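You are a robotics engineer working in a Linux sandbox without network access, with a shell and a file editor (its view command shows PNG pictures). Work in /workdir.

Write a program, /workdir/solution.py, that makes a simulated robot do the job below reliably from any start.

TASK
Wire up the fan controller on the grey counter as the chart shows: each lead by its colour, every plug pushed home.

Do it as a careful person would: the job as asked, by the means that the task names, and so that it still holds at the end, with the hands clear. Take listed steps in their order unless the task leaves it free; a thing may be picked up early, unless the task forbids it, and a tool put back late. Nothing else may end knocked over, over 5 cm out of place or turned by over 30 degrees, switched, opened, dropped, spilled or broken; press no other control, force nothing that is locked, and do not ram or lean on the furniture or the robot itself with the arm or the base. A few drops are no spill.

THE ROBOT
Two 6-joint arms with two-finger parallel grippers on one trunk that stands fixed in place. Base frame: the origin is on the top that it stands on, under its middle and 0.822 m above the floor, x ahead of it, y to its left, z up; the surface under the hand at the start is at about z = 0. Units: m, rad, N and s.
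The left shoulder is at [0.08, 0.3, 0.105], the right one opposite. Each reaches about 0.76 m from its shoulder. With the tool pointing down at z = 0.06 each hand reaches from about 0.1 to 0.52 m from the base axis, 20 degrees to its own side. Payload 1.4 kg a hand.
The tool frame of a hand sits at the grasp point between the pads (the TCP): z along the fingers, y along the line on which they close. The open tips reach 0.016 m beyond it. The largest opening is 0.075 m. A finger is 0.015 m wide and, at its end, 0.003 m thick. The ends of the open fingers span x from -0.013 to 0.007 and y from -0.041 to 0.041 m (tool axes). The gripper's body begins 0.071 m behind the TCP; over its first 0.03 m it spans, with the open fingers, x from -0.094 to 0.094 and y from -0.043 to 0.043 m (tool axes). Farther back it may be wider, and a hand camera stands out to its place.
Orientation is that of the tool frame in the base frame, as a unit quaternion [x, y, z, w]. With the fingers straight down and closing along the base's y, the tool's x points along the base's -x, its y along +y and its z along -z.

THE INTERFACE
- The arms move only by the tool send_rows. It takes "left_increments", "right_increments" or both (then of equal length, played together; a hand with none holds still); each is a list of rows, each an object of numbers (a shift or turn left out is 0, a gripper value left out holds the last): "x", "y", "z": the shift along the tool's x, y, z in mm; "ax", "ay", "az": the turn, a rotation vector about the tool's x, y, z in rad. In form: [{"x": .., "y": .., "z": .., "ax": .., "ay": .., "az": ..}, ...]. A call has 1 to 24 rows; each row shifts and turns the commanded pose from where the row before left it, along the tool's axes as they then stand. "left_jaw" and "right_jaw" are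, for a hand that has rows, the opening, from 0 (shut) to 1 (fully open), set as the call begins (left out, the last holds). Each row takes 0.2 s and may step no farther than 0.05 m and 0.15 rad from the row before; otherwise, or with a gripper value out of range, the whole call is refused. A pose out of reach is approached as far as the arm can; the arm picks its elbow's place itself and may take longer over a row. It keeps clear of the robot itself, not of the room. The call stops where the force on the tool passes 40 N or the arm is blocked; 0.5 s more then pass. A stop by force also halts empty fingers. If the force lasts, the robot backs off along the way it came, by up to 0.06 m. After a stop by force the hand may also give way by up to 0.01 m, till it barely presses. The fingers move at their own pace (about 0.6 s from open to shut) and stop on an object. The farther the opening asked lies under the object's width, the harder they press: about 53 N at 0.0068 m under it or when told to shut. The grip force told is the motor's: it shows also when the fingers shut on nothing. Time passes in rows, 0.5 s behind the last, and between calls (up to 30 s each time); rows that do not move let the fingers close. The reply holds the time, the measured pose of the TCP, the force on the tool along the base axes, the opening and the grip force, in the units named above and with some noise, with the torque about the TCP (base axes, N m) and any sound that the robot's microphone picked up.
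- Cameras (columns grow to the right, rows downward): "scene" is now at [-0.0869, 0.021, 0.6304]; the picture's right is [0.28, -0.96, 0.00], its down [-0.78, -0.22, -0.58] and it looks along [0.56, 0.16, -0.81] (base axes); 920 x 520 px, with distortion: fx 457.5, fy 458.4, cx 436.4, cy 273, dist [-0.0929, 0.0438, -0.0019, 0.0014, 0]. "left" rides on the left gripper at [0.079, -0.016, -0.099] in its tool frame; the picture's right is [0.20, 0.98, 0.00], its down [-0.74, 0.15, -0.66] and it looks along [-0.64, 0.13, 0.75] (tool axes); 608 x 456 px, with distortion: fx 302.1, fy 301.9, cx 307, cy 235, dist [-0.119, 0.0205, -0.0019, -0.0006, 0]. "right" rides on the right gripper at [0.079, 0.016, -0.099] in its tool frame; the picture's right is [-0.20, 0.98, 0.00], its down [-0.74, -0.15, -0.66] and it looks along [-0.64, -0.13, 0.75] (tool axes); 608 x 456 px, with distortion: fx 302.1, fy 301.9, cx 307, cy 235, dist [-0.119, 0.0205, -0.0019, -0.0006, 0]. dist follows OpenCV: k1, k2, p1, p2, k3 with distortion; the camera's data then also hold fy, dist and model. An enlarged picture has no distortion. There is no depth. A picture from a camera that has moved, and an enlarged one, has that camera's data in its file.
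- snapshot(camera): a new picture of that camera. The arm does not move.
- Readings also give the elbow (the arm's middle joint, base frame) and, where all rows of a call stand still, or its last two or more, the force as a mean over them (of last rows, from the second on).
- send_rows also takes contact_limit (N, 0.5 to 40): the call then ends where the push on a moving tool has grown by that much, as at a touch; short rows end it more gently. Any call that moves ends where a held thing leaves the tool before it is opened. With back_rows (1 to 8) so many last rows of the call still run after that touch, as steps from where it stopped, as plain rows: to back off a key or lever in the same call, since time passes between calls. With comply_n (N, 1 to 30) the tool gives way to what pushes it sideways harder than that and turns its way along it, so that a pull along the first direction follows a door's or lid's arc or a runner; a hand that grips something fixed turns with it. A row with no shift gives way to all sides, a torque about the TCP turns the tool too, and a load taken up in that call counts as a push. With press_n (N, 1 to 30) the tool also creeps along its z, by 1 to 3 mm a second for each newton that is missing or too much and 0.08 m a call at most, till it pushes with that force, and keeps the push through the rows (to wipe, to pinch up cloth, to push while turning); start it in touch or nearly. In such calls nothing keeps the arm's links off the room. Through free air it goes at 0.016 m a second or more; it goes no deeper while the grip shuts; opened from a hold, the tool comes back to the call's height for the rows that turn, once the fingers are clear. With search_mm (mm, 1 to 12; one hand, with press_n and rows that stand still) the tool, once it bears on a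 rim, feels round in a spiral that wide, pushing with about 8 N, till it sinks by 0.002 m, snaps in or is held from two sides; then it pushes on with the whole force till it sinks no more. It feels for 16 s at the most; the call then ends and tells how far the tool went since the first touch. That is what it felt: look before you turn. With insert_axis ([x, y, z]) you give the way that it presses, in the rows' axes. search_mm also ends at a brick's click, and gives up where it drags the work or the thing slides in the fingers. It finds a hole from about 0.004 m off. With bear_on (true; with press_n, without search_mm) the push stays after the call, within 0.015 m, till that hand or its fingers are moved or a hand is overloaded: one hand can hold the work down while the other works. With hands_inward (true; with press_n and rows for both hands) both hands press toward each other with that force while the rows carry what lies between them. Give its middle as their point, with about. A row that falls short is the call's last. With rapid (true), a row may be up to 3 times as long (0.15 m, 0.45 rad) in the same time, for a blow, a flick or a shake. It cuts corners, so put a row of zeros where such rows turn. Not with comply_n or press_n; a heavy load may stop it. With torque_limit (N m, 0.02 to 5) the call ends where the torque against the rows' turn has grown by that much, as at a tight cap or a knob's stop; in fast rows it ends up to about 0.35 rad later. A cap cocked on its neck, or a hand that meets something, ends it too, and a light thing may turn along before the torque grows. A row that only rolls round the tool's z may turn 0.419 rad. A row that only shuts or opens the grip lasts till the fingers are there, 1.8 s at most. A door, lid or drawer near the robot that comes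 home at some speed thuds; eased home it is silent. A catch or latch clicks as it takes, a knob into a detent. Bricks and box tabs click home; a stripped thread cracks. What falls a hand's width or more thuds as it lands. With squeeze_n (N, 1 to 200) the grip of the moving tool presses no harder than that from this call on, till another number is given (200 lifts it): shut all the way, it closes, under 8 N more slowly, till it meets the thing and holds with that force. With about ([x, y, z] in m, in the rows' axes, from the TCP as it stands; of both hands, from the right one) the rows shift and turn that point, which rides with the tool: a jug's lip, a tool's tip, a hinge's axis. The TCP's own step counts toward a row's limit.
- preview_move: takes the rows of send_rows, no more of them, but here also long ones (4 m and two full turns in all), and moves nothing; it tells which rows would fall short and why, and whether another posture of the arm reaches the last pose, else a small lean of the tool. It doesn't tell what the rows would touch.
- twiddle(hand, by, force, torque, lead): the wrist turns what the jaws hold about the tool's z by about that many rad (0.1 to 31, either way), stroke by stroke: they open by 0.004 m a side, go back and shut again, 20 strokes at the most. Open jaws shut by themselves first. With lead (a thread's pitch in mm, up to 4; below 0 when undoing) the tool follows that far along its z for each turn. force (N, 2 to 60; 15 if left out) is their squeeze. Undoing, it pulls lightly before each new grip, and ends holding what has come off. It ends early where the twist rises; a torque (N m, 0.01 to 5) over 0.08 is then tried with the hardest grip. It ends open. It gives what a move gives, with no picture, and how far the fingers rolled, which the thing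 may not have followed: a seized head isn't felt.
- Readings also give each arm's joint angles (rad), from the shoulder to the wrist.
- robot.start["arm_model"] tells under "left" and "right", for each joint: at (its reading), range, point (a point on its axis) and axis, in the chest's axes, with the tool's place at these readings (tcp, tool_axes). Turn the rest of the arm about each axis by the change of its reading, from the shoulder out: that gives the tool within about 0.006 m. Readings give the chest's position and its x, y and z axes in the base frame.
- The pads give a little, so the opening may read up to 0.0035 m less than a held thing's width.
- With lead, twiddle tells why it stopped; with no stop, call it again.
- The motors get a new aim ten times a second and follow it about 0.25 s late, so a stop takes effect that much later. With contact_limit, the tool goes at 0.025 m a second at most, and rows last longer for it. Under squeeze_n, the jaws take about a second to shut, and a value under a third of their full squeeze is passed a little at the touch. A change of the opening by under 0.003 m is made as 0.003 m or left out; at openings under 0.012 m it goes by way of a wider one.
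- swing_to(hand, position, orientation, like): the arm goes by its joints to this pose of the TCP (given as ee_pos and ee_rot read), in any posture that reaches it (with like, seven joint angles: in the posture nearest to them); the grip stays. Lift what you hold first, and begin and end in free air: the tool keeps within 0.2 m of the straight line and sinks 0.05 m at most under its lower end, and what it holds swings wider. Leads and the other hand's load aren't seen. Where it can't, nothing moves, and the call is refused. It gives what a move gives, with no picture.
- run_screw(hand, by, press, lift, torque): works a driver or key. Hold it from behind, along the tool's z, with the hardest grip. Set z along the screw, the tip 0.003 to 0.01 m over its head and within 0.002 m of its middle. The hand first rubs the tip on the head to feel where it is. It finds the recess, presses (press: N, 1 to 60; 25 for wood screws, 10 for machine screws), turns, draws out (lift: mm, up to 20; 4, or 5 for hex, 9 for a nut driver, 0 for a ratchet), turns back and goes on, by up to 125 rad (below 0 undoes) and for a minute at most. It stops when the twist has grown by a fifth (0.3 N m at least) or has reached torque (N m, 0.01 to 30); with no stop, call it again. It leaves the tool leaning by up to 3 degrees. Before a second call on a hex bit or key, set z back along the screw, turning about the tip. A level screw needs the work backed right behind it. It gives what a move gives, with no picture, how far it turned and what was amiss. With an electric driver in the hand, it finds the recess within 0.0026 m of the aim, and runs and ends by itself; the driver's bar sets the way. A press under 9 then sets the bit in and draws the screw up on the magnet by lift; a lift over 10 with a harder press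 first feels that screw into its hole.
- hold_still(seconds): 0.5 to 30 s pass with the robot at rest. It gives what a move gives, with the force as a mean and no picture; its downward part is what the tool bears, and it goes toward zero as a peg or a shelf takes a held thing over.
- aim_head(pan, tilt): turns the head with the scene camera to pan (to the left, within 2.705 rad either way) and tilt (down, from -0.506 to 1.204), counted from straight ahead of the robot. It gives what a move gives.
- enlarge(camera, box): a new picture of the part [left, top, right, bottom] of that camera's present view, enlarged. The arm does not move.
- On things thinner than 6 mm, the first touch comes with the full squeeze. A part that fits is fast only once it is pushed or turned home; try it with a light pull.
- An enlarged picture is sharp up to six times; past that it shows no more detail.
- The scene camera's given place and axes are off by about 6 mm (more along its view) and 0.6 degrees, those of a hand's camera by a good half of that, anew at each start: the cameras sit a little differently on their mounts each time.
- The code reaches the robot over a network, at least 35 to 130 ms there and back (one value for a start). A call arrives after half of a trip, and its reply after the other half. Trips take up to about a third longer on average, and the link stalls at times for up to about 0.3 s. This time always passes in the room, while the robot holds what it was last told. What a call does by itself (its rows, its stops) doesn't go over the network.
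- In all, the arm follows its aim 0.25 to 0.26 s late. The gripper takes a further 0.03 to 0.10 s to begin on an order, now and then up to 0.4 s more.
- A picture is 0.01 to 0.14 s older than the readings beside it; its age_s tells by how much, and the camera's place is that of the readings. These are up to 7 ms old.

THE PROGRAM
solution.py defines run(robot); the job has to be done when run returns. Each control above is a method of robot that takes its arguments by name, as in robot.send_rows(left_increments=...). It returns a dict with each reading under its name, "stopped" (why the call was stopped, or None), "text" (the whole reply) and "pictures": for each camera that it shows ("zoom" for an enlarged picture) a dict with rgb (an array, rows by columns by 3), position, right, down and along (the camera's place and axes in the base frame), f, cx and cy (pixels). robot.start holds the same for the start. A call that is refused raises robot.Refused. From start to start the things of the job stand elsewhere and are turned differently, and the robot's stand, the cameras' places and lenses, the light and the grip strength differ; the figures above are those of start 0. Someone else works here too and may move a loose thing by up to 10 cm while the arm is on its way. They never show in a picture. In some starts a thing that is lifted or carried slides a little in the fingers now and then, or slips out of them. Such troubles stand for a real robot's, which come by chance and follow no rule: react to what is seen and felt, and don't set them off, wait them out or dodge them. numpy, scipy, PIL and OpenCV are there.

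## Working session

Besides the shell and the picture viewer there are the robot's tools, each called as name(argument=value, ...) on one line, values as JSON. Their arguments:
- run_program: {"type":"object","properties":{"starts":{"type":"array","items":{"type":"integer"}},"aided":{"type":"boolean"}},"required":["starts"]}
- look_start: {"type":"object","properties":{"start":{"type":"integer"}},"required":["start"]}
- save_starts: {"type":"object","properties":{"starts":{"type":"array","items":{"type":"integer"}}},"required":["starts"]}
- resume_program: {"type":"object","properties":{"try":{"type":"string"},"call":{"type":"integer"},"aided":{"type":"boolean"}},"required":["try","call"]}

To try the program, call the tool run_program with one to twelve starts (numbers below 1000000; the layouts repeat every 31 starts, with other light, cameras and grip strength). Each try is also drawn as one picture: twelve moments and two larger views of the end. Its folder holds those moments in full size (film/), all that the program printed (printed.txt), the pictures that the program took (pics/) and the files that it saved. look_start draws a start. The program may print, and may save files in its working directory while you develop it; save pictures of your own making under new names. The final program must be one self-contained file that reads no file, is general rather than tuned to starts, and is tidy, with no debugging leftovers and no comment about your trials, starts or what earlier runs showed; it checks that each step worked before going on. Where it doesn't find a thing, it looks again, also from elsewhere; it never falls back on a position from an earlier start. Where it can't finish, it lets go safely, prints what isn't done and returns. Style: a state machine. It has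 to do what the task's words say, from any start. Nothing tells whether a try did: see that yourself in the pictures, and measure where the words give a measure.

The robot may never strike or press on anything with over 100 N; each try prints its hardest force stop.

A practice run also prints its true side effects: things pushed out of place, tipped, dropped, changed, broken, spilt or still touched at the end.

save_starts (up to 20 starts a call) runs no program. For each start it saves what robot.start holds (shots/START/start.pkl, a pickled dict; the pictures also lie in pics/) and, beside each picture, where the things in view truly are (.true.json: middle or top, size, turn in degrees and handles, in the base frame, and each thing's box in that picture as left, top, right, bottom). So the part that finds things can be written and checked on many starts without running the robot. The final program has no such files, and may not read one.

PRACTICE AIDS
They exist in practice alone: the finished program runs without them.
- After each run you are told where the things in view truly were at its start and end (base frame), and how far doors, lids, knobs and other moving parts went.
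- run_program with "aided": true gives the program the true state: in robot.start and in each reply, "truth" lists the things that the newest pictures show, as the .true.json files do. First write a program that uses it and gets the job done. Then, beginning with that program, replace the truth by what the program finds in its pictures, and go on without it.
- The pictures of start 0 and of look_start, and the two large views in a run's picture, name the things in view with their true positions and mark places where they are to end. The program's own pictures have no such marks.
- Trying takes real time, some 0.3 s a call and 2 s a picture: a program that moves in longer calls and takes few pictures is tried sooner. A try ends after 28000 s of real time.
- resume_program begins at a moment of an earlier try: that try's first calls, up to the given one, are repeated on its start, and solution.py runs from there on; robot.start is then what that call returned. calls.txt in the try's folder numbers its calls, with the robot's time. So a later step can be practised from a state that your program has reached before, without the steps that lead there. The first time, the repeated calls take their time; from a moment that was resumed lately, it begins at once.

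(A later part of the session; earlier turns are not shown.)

View /workdir/view/m0.png

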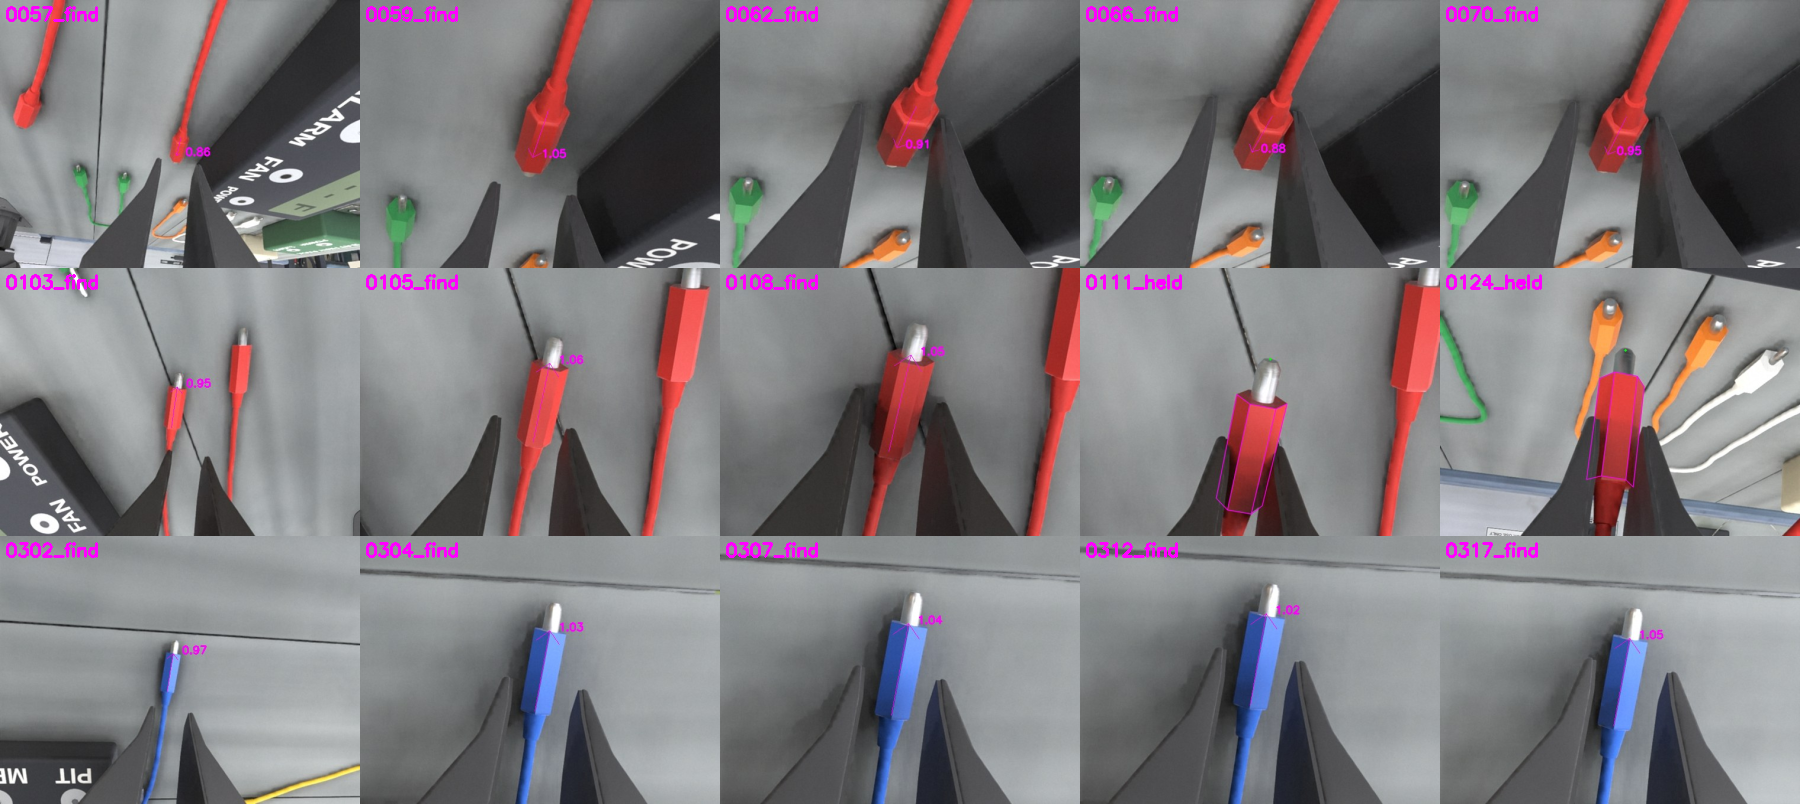

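```bash
cd /workdir; wc -l dev/parts/*.py; cat dev/parts/00_head.py dev/parts/10_kin.py
```

```text
  111 dev/parts/00_head.py
  102 dev/parts/10_kin.py
  447 dev/parts/20_vision.py
  188 dev/parts/30_arm.py
  178 dev/parts/40_world.py
  562 dev/parts/50_job.py
 1588 total
"""Wires the fan controller: each plug is picked up, stood upright in the fingers and pushed into its socket."""
import re
from dataclasses import dataclass, replace
from itertools import permutations, product

import cv2
import numpy as np
from numpy.linalg import norm
from scipy.spatial.transform import Rotation

# The chart, in an order that keeps the finished arches of cable on the far side of the working arm.
WIRING = [("red", "controller POWER", "battery POWER"), ("blue", "controller FAN", "blower FAN"),
          ("white", "controller ALARM", "buzzer ALARM"), ("green", "controller MEAT", "hub MEAT"),
          ("yellow", "controller PIT", "hub PIT"), ("orange", "battery LIGHT", "grill LIGHT")]

# The leads: hue range in degrees, and the measures of their plugs.
HUES = {"red": (-14, 12), "orange": (17, 35), "yellow": (39, 76), "green": (115, 160), "blue": (205, 240)}
PIN_LENGTH = {"yellow": 0.014, "green": 0.014, "white": 0.014, "blue": 0.0095, "red": 0.0095, "orange": 0.0095}
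PIN_RADIUS = {"yellow": 0.00175, "green": 0.00175, "white": 0.00175, "blue": 0.00275, "red": 0.00275, "orange": 0.00275}
TAPER, TIP_SHARE = 0.0019, 0.55  # the length of a pin's tapered end, and what is left of its radius there
BODY, RADIUS, CORNER_RADIUS, CHAMFER = 0.028, 0.0056, 0.006, 0.00065
BOOT = [(-0.029, 0.0039), (-0.037, 0.0029)]  # two places along the boot, from the body's front, and its radii there
TETHER = 0.35  # how far from its seated end a lead's free plug may be taken

# The screwed-down devices, measured from the controller's middle socket: sockets (x, y), blocks (x0, x1, y0, y1, top).
RING_RADIUS, TOP = 0.0095, 0.040
SOCKETS = {
    "controller PIT": (0, 0.1), "controller MEAT": (0, 0.05), "controller ALARM": (0, 0),
    "controller FAN": (0, -0.05), "controller POWER": (0, -0.1),
    "hub PIT": (0.1825, 0.249), "hub MEAT": (0.1825, 0.193), "buzzer ALARM": (0.1825, 0.0705),
    "blower FAN": (0.1825, -0.0595), "battery POWER": (0.1825, -0.1915), "battery LIGHT": (0.1825, -0.2475),
    "grill LIGHT": (0.1825, -0.369)}
CASES = np.array([(-0.034, 0.075, -0.124, 0.124, TOP), (0.149, 0.222, 0.162, 0.279, TOP),
                  (0.149, 0.222, 0.033, 0.107, TOP), (0.149, 0.222, -0.099, -0.018, TOP),
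                  (0.149, 0.222, -0.278, -0.160, TOP), (0.149, 0.222, -0.405, -0.331, TOP)])
TABS = np.array([(0.008, 0.032, -0.146, 0.146, 0.005), (0.173, 0.198, -0.427, 0.301, 0.005)])
BACKDROP = np.array([(0.230, 0.290, 0.239, 0.259, 0.135), (0.230, 0.290, 0.183, 0.203, 0.135),  # probes
                     (0.222, 0.262, 0.048, 0.092, 0.07), (0.222, 0.295, -0.138, -0.020, 0.045),  # beacon, blower
                     (0.220, 0.290, -0.379, -0.359, 0.14), (0.265, 0.325, -0.397, -0.341, 0.135),  # lamp
                     (0.285, 0.400, -0.300, 0.220, 0.50)])  # chart

# The robot: links, joint ranges, and what stands on the counter (base frame).
SIDE = {"left": 1, "right": -1}
UPPER_ARM, FOREARM, FOREARM_BEND, WRIST, HAND = 0.264, 0.2522, 0.2403, 0.074, np.array([0.044, 0.0, 0.166])
JOINT_LOW = np.array([-2.58, -1.535, 0.55, -1.535, -1.535, -2.059])
JOINT_HIGH = np.array([2.58, 2.059, 3.054, 1.535, 1.535, 2.059])
WRIST_STIFFNESS = np.array([13.0, 11.0, 9.0])
JOINT_LAG = np.array([2.0, 5.0, 4.0, 9.0, 9.0, 8.0]) / 1000  # how far friction leaves a joint behind its command
PARK = {"left": np.array([1.45, 0.25, 1.1, 1.3, 0.0, 0.0]), "right": np.array([-0.9, -0.2, 1.5, 1.4, 0.0, 0.0])}
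ROBOT_FEET = np.array([(0.0, 0.125, 0.24, 0.36, 0.165), (0.0, 0.125, -0.36, -0.24, 0.165),
                       (0.02, 0.10, 0.20, 0.40, 0.02), (0.02, 0.10, -0.40, -0.20, 0.02),
                       (-0.10, 0.07, -0.07, 0.07, 0.70)])

# The hand (tool frame): edges of an open finger, balls (x, y, z, radius) that fill a finger and the rest.
FINGER_EDGES = np.array([
    [[0.0045, 0.0373, 0.0158], [-0.0036, 0.0373, 0.0159]], [[-0.0033, 0.0373, 0.0164], [-0.0134, 0.0375, 0.0061]],
    [[0.0072, 0.0368, 0.0152], [0.0070, 0.0387, -0.0199]], [[0.0072, 0.0402, 0.0144], [0.0069, 0.0442, -0.0069]]])
FINGER_BALLS = np.vstack([[(0.001, 0.002, 0.011, 0.004), (0.001, 0.004, -0.020, 0.006), (-0.003, 0.012, -0.050, 0.012)],
                          np.linspace((-0.012, 0.002, 0.001, 0.004), (-0.086, 0.008, -0.068, 0.006), 7)])
HAND_BALLS = np.array([(x, y, -0.092, 0.02) for x in (-0.074, -0.044, -0.012) for y in (-0.023, 0.023)]
                      + [(-0.044, 0, -0.13, 0.04), (-0.044, 0, -0.18, 0.04), (0.04, 0, -0.11, 0.02),
                         (0.088, -0.012, -0.11, 0.02), (0.088, 0.012, -0.11, 0.02)])
PINCH = np.array([0.001, 0.0, 0.011])  # where the pads hold a plug
REACH = 0.021  # how far the plug's body is to stand out from there
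FULL_OPENING, PICK_OPENING = 0.075, 0.020
LIGHT_GRIP, FIRM_GRIP = 1.5, 200
LOOKOUT_HEIGHT = 0.18
TOUCH_FORCE, ENTRY_FORCE, HOME_FORCE, GREATEST_FORCE = 4.5, 11, 15, 23
PICK_ANGLES = np.radians([35, 46, 57, 66, 76])  # between the fingers and a plug as it is taken
PICK_ROLLS = (0, 0.25, -0.25)
INSERT_TILTS = np.radians(np.arange(11, 37, 3))
STEEPEST_TILT, GREATEST_LEAN = np.radians([40, 34])

# How far off a held plug may be from the expected reach, offset, side, angle and slew.
DOUBT_TAKEN = np.array([0.005, 0.004, 0.0012, 0.18, 0.04])
DOUBT_FIRM = np.array([0.0007, 0.0007, 0.0008, 0.03, 0.02])
DOUBT_SLIPPED = np.array([0.007, 0.005, 0.0012, 0.60, 0.04])

# How far off a socket's ring may be from where it is expected: across the view, along it and in lean.
RING_SOUGHT, RING_NEARED, RING_KNOWN = (0.026, 0.015, 0.14), (0.007, 0.006, 0.04), (0.007, 0.002, 0.012)

UP = np.array([0.0, 0.0, 1.0])


class Setback(Exception):
    """A step did not work; the job goes on from a fresh look."""


def unit(vectors):
    return vectors / np.maximum(norm(vectors, axis=-1, keepdims=True), 1e-12)


def ramp(values, zero, one):
    return np.clip((values - zero) / (one - zero), 0, 1)


def wrap(angle):
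    return (angle + np.pi) % (2 * np.pi) - np.pi


def lattice(*values):
    """Every combination of these values, one to a row."""
    return np.stack(np.meshgrid(*values), axis=-1).reshape(-1, len(values))


def bearing(vector):
    return np.arctan2(vector[1], vector[0])


def direction(heading, rise=0.0):
    return np.stack([np.cos(heading) * np.cos(rise), np.sin(heading) * np.cos(rise), np.sin(rise) + 0 * heading], axis=-1)


# --------------------------------------------------------------------------- kinematics

def about(axis, angle):
    """Rotation about the x (0), y (1) or z (2) axis."""
    i, j = (axis + 1) % 3, (axis + 2) % 3
    matrix = np.eye(3)
    matrix[i, i] = matrix[j, j] = np.cos(angle)
    matrix[j, i], matrix[i, j] = np.sin(angle), -np.sin(angle)
    return matrix


def turn_between(start, end):
    """The shortest rotation that takes one direction to another."""
    axis = np.cross(start, end)
    return Rotation.from_rotvec(unit(axis) * np.arctan2(norm(axis), start @ end)).as_matrix()


def tool_axes(heading, tilt):
    """Fingers down with the camera's side toward heading; a positive tilt raises the camera."""
    return about(2, heading) @ about(1, -tilt) @ about(0, np.pi)


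def shoulder(hand):
    return np.array([0.06, 0.3 * SIDE[hand], 0.105])


def forward(hand, joints):
    swing, lift, elbow, pitch, yaw, roll = joints
    reach = sum(length * np.array([np.sin(angle), 0, np.cos(angle)]) for length, angle in (
        (UPPER_ARM, lift), (FOREARM, lift + elbow - FOREARM_BEND), (WRIST, lift + elbow + pitch)))
    axes = about(2, swing) @ about(1, lift + elbow + pitch) @ about(0, yaw) @ about(2, roll)
    return shoulder(hand) + about(2, swing) @ (reach + [0.02, 0, 0]) + axes @ HAND, axes


def inverse(hand, place, axes, spare=0.0):
    """Joint angles for a tool pose, or None unless every joint has that much to spare."""
    wrist = place - axes @ HAND - shoulder(hand)
    swing = bearing(wrist)
    local = about(2, -swing) @ axes
    pitch = np.arctan2(local[0, 2], local[2, 2]) % (2 * np.pi)
    out, up = norm(wrist[:2]) - 0.02 - WRIST * np.sin(pitch), wrist[2] - WRIST * np.cos(pitch)
    cosine = (out ** 2 + up ** 2 - UPPER_ARM ** 2 - FOREARM ** 2) / (2 * UPPER_ARM * FOREARM)
    if abs(cosine) > 1 or norm(wrist[:2]) < 0.07:
        return None
    bend = np.arccos(cosine)
    lift = np.arctan2(out, up) - np.arctan2(FOREARM * np.sin(bend), UPPER_ARM + FOREARM * cosine)
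    joints = np.array([swing, lift, bend + FOREARM_BEND, pitch - lift - bend - FOREARM_BEND,
                       np.arcsin(np.clip(-local[1, 2], -1, 1)), np.arctan2(local[1, 0], local[1, 1])])
    return joints if np.all((joints > JOINT_LOW + spare) & (joints < JOINT_HIGH - spare)) else None


def jacobian(hand, joints, point):
    """How a point of the tool moves with each joint."""
    places = np.array([place + axes @ point for place, axes in (
        forward(hand, joints + 1e-5 * step) for step in np.eye(7, 6))])
    return (places[:6] - places[6]).T / 1e-5


def moved(hand, joints, place):
    """The same arm with its tool at this place, or None; the hand swings outward no more than it must."""
    yaw, roll = np.clip(joints, JOINT_LOW + 0.06, JOINT_HIGH - 0.06)[4:]
    wrist, out = about(0, yaw) @ about(2, roll), (place - shoulder(hand))[:2]
    swing = bearing(out) - np.arcsin(np.clip((wrist @ HAND)[1] / norm(out), -1, 1))
    postures = (inverse(hand, place, about(2, swing) @ about(1, slant) @ wrist, 0.05)
                for slant in joints[1:4].sum() - np.arange(0, 1.6, 0.04))
    return next((posture for posture in postures if posture is not None), None)


def at_height(hand, joints, height):
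    """The same arm with its tool straight above or below, as near to that height as it gets."""
    x, y, z = forward(hand, joints)[0]
    postures = (moved(hand, joints, np.array([x, y, level])) for level in np.linspace(height, z, 8))
    return next((posture for posture in postures if posture is not None), joints)


def steps_through(postures, count):
    """Postures at even steps along the straight lines of the joints through these ones."""
    return [start + (end - start) * part / count for start, end in zip(postures, postures[1:])
            for part in range(count)] + [postures[-1]]


def link_points(hand, joints):
    """Points along the upper arm and the forearm."""
    place, axes = forward(hand, joints)
    elbow = shoulder(hand) + about(2, joints[0]) @ [0.02 + UPPER_ARM * np.sin(joints[1]), 0, UPPER_ARM * np.cos(joints[1])]
    return np.array(steps_through([shoulder(hand), elbow, place - axes @ HAND], 12))


def hand_balls(place, axes, opening):
    """Centres and radii of balls that fill the hand."""
    finger = FINGER_BALLS + [0, opening / 2, 0, 0]
    balls = np.vstack([finger, finger * [1, -1, 1, 1], HAND_BALLS])
    return place + balls[:, :3] @ axes.T, balls[:, 3]


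def block_distance(points, blocks):
    """Distance of each point from the nearest block."""
    low = np.column_stack([blocks[:, 0], blocks[:, 2], -np.ones(len(blocks))])
    outside = np.maximum(low - points[..., None, :], points[..., None, :] - blocks[:, [1, 3, 4]])
    return (norm(np.maximum(outside, 0), axis=-1) + np.minimum(outside.max(axis=-1), 0)).min(axis=-1)
```

```bash
cd /workdir; cat dev/parts/30_arm.py dev/parts/40_world.py
```

```text
# --------------------------------------------------------------------------- the arms

def enlarge(robot, camera, box):
    reply = robot.enlarge(camera=camera, box=[int(round(edge)) for edge in box])
    return View.of(reply["pictures"]["zoom"])


def mosaic(robot, camera, low, high):
    """The part of a camera's view between two corners, taken in four enlargements."""
    size = (high - low) * 0.51
    return stitch([enlarge(robot, camera, [*corner, *(corner + size)]) for corner in product(*zip(low, high - size))])


class Arm:
    """One arm: its readings, the pose that it was last told, and its hand camera."""

    def __init__(self, robot, hand):
        self.robot, self.hand = robot, hand
        self.heard = ""
        self.read(robot.start)
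        self.told = self.place, self.axes
        picture = robot.start["pictures"][hand]
        lens = View.of(picture)
        self.lens = View(lens.rgb, (lens.origin - self.place) @ self.axes, lens.axes @ self.axes, lens.focal, lens.centre)
        self.grey = None
        self.offsets = []  # places as the scene camera gave them, and how far off this hand found them
        self.parked = False

    def read(self, reply):
        hand, side = self.hand, SIDE[self.hand]
        self.place = np.array(reply[hand + "_ee_pos"], float)
        self.axes = Rotation.from_quat(reply[hand + "_ee_rot"]).as_matrix()
        self.force = np.array(reply[hand + "_wrist_force"], float)
        self.opening = reply[hand + "_gripper_width"]
        angles = reply[hand + "_joint angles"]
        self.joints = np.array([-side * angles[0], angles[1], angles[3], angles[4],
                                -side * (angles[5] - np.pi / 2), -side * angles[6]])
        self.stopped = reply.get("stopped")
        self.heard += "".join(line for line in reply.get("text", "").splitlines() if line.startswith("heard"))

    @property
    def posture(self):
        """The joint angles that the arm was last told."""
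        joints = inverse(self.hand, *self.told, -0.5)
        return self.joints if joints is None else joints

    def play(self, poses, step, rest=0, opening=None, **options):
        """Leads the tool along straight lines through poses; False if it was stopped or fell short."""
        if opening is not None:
            options[self.hand + "_jaw"] = opening / FULL_OPENING
        path = [self.told]
        for place, axes in poses:
            start, start_axes = path[-1]
            turn = Rotation.from_matrix(start_axes.T @ axes).as_rotvec()
            count = int(np.ceil(max(norm(place - start) / step, norm(turn) / 0.14)))
            path += [(start + (place - start) * part, start_axes @ Rotation.from_rotvec(turn * part).as_matrix())
                     for part in np.arange(1, count + 1) / max(count, 1)]
        path += path[-1:] * rest
        return all(self.send(path[first:first + 25], options) for first in range(0, len(path) - 1, 24))

    def send(self, path, options):
        rows = [dict(zip(("x", "y", "z", "ax", "ay", "az"), map(float, [
            *(end[0] - start[0]) @ start[1] * 1000, *Rotation.from_matrix(start[1].T @ end[1]).as_rotvec()])))
                for start, end in zip(path, path[1:])]
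        reply = self.robot.send_rows(**{self.hand + "_increments": rows}, **options)
        self.read(reply)
        self.told, self.parked = path[-1], False
        if "out of reach" in reply["text"]:
            self.told = self.place, self.axes
            return False
        if self.stopped:
            named = re.search(r"stopped in row (\d+)", reply["text"])
            row = max(int(named[1]), 1) if named else len(rows)
            (start, _), (end, axes) = path[row - 1:row + 1]
            line = unit(end - start)
            self.told = end + line * (line @ (self.place - end)), axes
        return not self.stopped

    def shift(self, offset, turn=np.eye(3), step=0.02, **options):
        """Shifts and turns the told pose (base axes)."""
        return self.play([(self.told[0] + offset, turn @ self.told[1])], step, **options)

    def grip(self, opening, **options):
        self.play([], 1, rest=4, opening=opening, **options)

    def follow(self, postures, step=0.03, **options):
        """Goes through postures along straight lines of the joints."""
        poses = []
        for start, end in zip([self.posture, *postures], postures):
            for count in range(1, 200):
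                leg = [forward(self.hand, start + (end - start) * part / count) for part in range(count + 1)]
                if all(norm(a[0] - b[0]) < step and np.trace(a[1].T @ b[1]) > 1 + 2 * np.cos(0.13)
                       for a, b in zip(leg, leg[1:])):
                    break
            poses += leg[1:]
        return self.play(poses, step, **options)

    def solve(self, place, axes):
        joints = inverse(self.hand, place, axes, -0.05)
        if joints is None:
            raise Setback("the place is out of reach")
        return joints

    def settle(self, offset, turn=np.eye(3)):
        """Shifts and turns the tool finely: each joint arrives as if the hand sank, so that it always lags alike."""
        place, axes = self.told[0] + offset, turn @ self.told[1]
        joints = self.solve(place, axes)
        rising = self.solve(place + 0.006 * UP, axes) - joints
        run_up = np.where(rising < -1e-6, -1, 1) * np.maximum(abs(rising), 2.5 * JOINT_LAG)
        return self.follow([joints + run_up, joints], step=0.004, rest=2)

    def bear(self, place, axes, point, force):
        """Goes toward a pose with the soft wrist braced for a downward push of a point of the tool."""
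        joints = self.solve(place, axes)
        joints[3:] -= force * jacobian(self.hand, joints, point)[2, 3:] / WRIST_STIFFNESS
        return self.follow([joints], step=0.003, rest=1)

    def own_place(self, place):
        """Where this arm's readings will put a place that the scene camera gave."""
        weights = [1 / (0.05 ** 2 + norm(place - seen) ** 2) for seen, _ in self.offsets]
        return place + sum(weight * offset for weight, (_, offset) in zip(weights, self.offsets)) / (5 + sum(weights))

    def holds_plug(self):
        return 0.0075 < self.opening < 0.0135

    def look(self, point, width):
        """An enlargement round a point (tool frame), that many of the camera's pixels wide; a view in the tool frame."""
        size = np.array(self.lens.rgb.shape[1::-1], float)
        half = size * min(width / size[0], 1) / 2
        middle = np.clip(self.lens.project(point), half, size - half)
        view = enlarge(self.robot, self.hand, [*(middle - half), *(middle + half)])
        return View(view.rgb, self.lens.origin, self.lens.axes, view.focal, view.centre)

    def in_base(self, view, axes):
        return View(view.rgb, self.place + axes @ view.origin, view.axes @ axes.T, view.focal, view.centre)

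    def look_at(self, point, width):
        return self.in_base(self.look((point - self.place) @ self.axes, width), self.axes)

    def look_round(self):
        """All that the hand camera sees, in the base frame."""
        view = mosaic(self.robot, self.hand, np.zeros(2), np.array(self.lens.rgb.shape[1::-1]))
        return self.in_base(View(view.rgb, self.lens.origin, self.lens.axes, view.focal, view.centre), self.axes)

    def calibrate(self):
        """Finds the hand camera's true place and the counter's colour in it, over three backgrounds."""
        side, views, greys = SIDE[self.hand], [], []
        for x, y in ((0.30, 0.28), (0.27, 0.26), (0.24, 0.24), (0.27, 0.20), (0.30, 0.16)):
            place, axes = np.array([x, y * side, 0.13]), tool_axes(-side * 1.9, 0.15)
            self.follow([self.solve(place, axes)], opening=FULL_OPENING)
            views.append(self.look(PINCH, 270))
            greys.append(np.median(views[-1].rgb[:150].reshape(-1, 3), axis=0))
            if len(views) >= 2:
                origin, score = fit_hand_camera(views)
                if score > 0.55:
                    self.lens.origin = origin
                    break
        self.grey = np.median(greys, axis=0)


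class Stroke:
    """A straight push of a pin's tip, down from where the arm stands, in steps of two millimetres."""

    def __init__(self, arm, tip, gap):
        self.arm, self.tip, self.travel = arm, tip, gap - 0.001
        (self.start, self.axes), self.resting = arm.told, arm.force[2]
        self.force, self.touched, arm.heard = 0, False, ""

    @property
    def snapped(self):
        return "snap" in self.arm.heard

    def advance(self, steps, limit):
        """Goes on by that many steps at most; True if the force has reached its limit. A snap lowers the limit."""
        for _ in range(steps):
            self.travel += 0.002
            self.arm.bear(self.start - self.travel * UP, self.axes, self.tip, (self.force + 3) * self.touched)
            self.force = self.arm.force[2] - self.resting
            self.touched |= self.force > TOUCH_FORCE
            if self.arm.stopped or self.force > min(limit, HOME_FORCE if self.snapped else limit):
                return True
        return False

    def ease(self):
        """Takes the load off and leaves the pin where it is."""
        self.arm.bear(self.start - (self.travel - 0.0005 * self.force) * UP, self.axes, self.tip, 0)


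# --------------------------------------------------------------------------- the counter

@dataclass
class Grip:
    """A hand's way to take a plug: tilted along it, rolled round it, the pin toward the camera's side unless flipped."""
    hand: str
    tilt: float
    roll: float = 0.0
    flipped: bool = False


class Plug:
    """A loose plug: the middle of its body, where its pin points and how far that dips."""

    def __init__(self, centre, axis, score=1.0):
        self.centre, self.heading, self.score = centre, bearing(axis), score
        self.dip = np.arcsin(-axis[2]) if axis[2] < -0.42 else 0.0
        self.axis = direction(self.heading, -self.dip)

    def grasp(self, grip):
        """The tool pose that takes it."""
        axes = tool_axes(self.heading + np.pi * grip.flipped, grip.tilt)
        axes = Rotation.from_rotvec(grip.roll * direction(self.heading)).as_matrix() @ axes
        pinch = self.centre - self.axis * (0 if grip.flipped else REACH - BODY / 2)
        return pinch - axes @ PINCH, axes


class Counter:
    """What the scene camera knows: the devices, the seated plugs and the loose leads."""

    def __init__(self, robot):
        self.robot = robot
        self.origin = self.axes = self.view = self.grey = self.lens = None
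        self.fixed_colours, self.maps, self.seated = {}, {}, {}

    def to_base(self, points):
        return self.origin + np.asarray(points, float) @ self.axes.T

    def to_panel(self, points):
        return (np.asarray(points, float) - self.origin) @ self.axes

    def socket(self, name):
        return self.to_base([*SOCKETS[name], TOP])

    def walls(self):
        """Points along the upper edges of the cases, each with the direction into its wall."""
        for x0, x1, y0, y1, top in CASES:
            for x in np.linspace(x0 + 0.019, x1 - 0.019, 3):
                yield self.to_base([x, y0, top]), self.axes[:, 1]
                yield self.to_base([x, y1, top]), -self.axes[:, 1]
            for y in np.linspace(y0 + 0.019, y1 - 0.019, int((y1 - y0) / 0.024)):
                yield self.to_base([x1, y, top]), -self.axes[:, 0]

    def aim(self, pan, tilt):
        self.robot.aim_head(pan=pan, tilt=tilt)
        self.lens = View.of(self.robot.snapshot(camera="scene")["pictures"]["scene"])

    def photograph(self):
        """Takes a sharp picture of the working area."""
        corners = self.lens.project([[0.05, 0.62, 0], [0.6, 0.62, TOP], [0.6, -0.36, TOP], [0.05, -0.25, 0]])
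        low, high = np.maximum(corners.min(axis=0), 0), np.minimum(corners.max(axis=0), self.lens.rgb.shape[1::-1])
        self.view = mosaic(self.robot, "scene", low, high)
        bare = lattice(np.linspace(0.1, 0.45, 40), np.linspace(-0.2, 0.2, 40), [0])
        self.grey = np.median(sample(self.view.rgb, self.view.project(bare)), axis=0)
        self.maps = {}

    def find_devices(self):
        self.photograph()
        place, turn, score = fit_panel(self.view)
        if score < 0.45:
            return False
        self.origin, self.axes = np.array([*place, 0]), about(2, turn)
        devices = self.cover(np.vstack([CASES, TABS, BACKDROP]), 0.004)
        for colour in PIN_LENGTH:
            fixed = (devices & (self.view.colour_map(colour, self.grey) > 0.3)).astype(np.uint8)
            for hand, radius in (("left", 0.04), ("right", 0.06)) if colour == "white" else ():
                for point in link_points(hand, PARK[hand]):
                    cv2.circle(fixed, self.view.project(point).astype(int).tolist(), int(radius * self.view.scale(point)), 1, -1)
            self.fixed_colours[colour] = cv2.dilate(fixed, np.ones((3, 3), np.uint8)) > 0
        return True

    def cover(self, blocks, margin):
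        """The pixels of the scene picture that show these blocks."""
        image = np.zeros(self.view.rgb.shape[:2], np.uint8)
        for x0, x1, y0, y1, top in blocks:
            corners = list(product((x0 - margin, x1 + margin), (y0 - margin, y1 + margin), (0, top + margin)))
            cv2.fillConvexPoly(image, cv2.convexHull(self.view.project(self.to_base(corners)).astype(np.int32)), 1)
        return image > 0

    def colour_map(self, colour):
        if colour not in self.maps:
            self.maps[colour] = self.view.colour_map(colour, self.grey) * ~self.fixed_colours[colour]
        return self.maps[colour]

    def resting_place(self, view, pixel):
        """Where the sight line through a pixel first comes within a plug's radius of the counter or a case."""
        points = np.array([view.at_height(pixel, height) for height in np.linspace(TOP + 0.006, 0.006, 21)])
        meets = block_distance(self.to_panel(points), CASES) < 0.0062
        point = points[meets.argmax() if meets.any() else -1]
        on_counter = 0 < point[0] < self.origin[0] + 0.27 and -0.45 < point[1] < 0.68
        return point if on_counter and block_distance(point, ROBOT_FEET) > 0 else None

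    def in_sight(self, points):
        """Whether the scene camera sees these points, and a plug's length round them, past the cases."""
        rays = self.view.origin - points
        return block_distance(self.to_panel(points + rays * TOP / rays[:, 2:]), CASES) > 0.02

    def loose_plugs(self, colour, view, mask, grey):
        """The plugs of that colour that are in no socket, judged by their outline and their edges; the likeliest first."""
        standing = [view.project(self.socket(name) + BODY / 2 * UP)
                    for name, seated in self.seated.items() if seated == colour]
        plugs = []
        for outline, centre, axis in find_plugs(view, mask, lambda pixel: self.resting_place(view, pixel))[:6]:
            if all(norm(view.project(centre) - pixel) > 0.014 * view.scale(centre) for pixel in standing):
                part = view.around(centre, int(0.06 * view.scale(centre)))
                centre, axis, score = fit_loose_plug(part, part.colour_map(colour, grey, True), colour,
                                                     centre, axis, 0.006, 0.3, 0.003)
                plugs.append(Plug(centre, axis, (outline + score) / 2))
        plugs.sort(key=lambda plug: -plug.score)
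        return [plug for plug in plugs[:3] if plug.score > max(plugs[0].score - 0.15, 0.62)]

    def still_seated(self, name):
        """Whether the lead's colour shows where that socket's plug should stand."""
        body = self.socket(name) + lattice([-0.003, 0.003], [-0.003, 0, 0.003], np.linspace(0.002, 0.026, 7))
        part = self.view.around(body[0], 60)
        return sample(part.colour_map(self.seated[name], self.grey), part.project(body)).mean() > 0.3

    def clutter(self, colours):
        """A function that gives the distance of points on the counter from the nearest of these leads."""
        xs, ys = np.arange(-0.05, 0.65, 0.002), np.arange(-0.5, 0.75, 0.002)
        pixels = self.view.project(np.stack(np.broadcast_arrays(xs[:, None], ys, 0.003), axis=-1))
        leads = sample(np.max([self.colour_map(colour) for colour in colours], axis=0), pixels) > 0.6
        distance = cv2.distanceTransform((~leads).astype(np.uint8), cv2.DIST_L2, 3) * 0.002
        return lambda points: sample(distance, (points[:, 1::-1] - [ys[0], xs[0]]) / 0.002)

    def clearance(self, place, axes, opening=PICK_OPENING, apart_from=None):
        """The hand's distance from the devices, the seated plugs and the robot's own feet."""
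        centres, radii = hand_balls(place, axes, opening)
        standing = [(x - 0.006, x + 0.006, y - 0.006, y + 0.006, TOP + 0.045)
                    for x, y in (SOCKETS[name] for name in self.seated if name != apart_from)]
        distance = np.minimum(block_distance(self.to_panel(centres), np.vstack([CASES, BACKDROP, *standing])),
                              block_distance(centres, ROBOT_FEET))
        return (distance - radii).min()

    def arch_distance(self, points, finishing=None):
        """How far points are from the upright planes in which the finished leads arch, and one that is being finished."""
        distance = np.ones(len(points))
        for _, *ends in WIRING:
            if set(ends) <= {*self.seated, finishing}:
                start, end = (self.socket(name)[:2] for name in ends)
                part = np.clip((points[:, :2] - start) @ (end - start) / norm(end - start) ** 2, 0, 1)
                distance = np.minimum(distance, norm(points[:, :2] - start - part[:, None] * (end - start), axis=1))
        return distance

    def intrusion(self, place, axes, finishing=None):
        """How much of the hand (0 to 1) is among those arches; a lead that is pushed over stays bent."""
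        centres, radii = hand_balls(place, axes, PICK_OPENING)
        return ramp(self.arch_distance(centres, finishing) - radii, 0.05, 0).mean()

    def route(self, hand, start, end):
        """Postures from one to another, round the front of the finished leads and as low as clears everything."""
        def cost(corners):
            poses = [forward(hand, joints) for joints in steps_through(corners, 8)]
            return sum(norm(place - before[0]) * (1 + 15 * self.intrusion(place, axes))
                       for before, (place, axes) in zip(poses, poses[1:]))

        front = [self.to_base([-0.13, y, 0.1]) for y in (-0.24, -0.1, 0.04, 0.18)]
        options = [[start, *(moved(hand, start + (end - start) * (index + 1) / (count + 1), place)
                             for index, place in enumerate(places)), end]
                   for count in range(3) for places in permutations(front, count)]
        level = steps_through(min((way for way in options if all(joints is not None for joints in way)), key=cost), 6)
        for height in (0.08, 0.11, 0.14, 0.17, 0.20):
            way = [at_height(hand, joints, height) for joints in level]
            if all(self.clearance(*forward(hand, joints)) > 0.025 for joints in way[1:-1]):
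                break
        return [*way, end]
```

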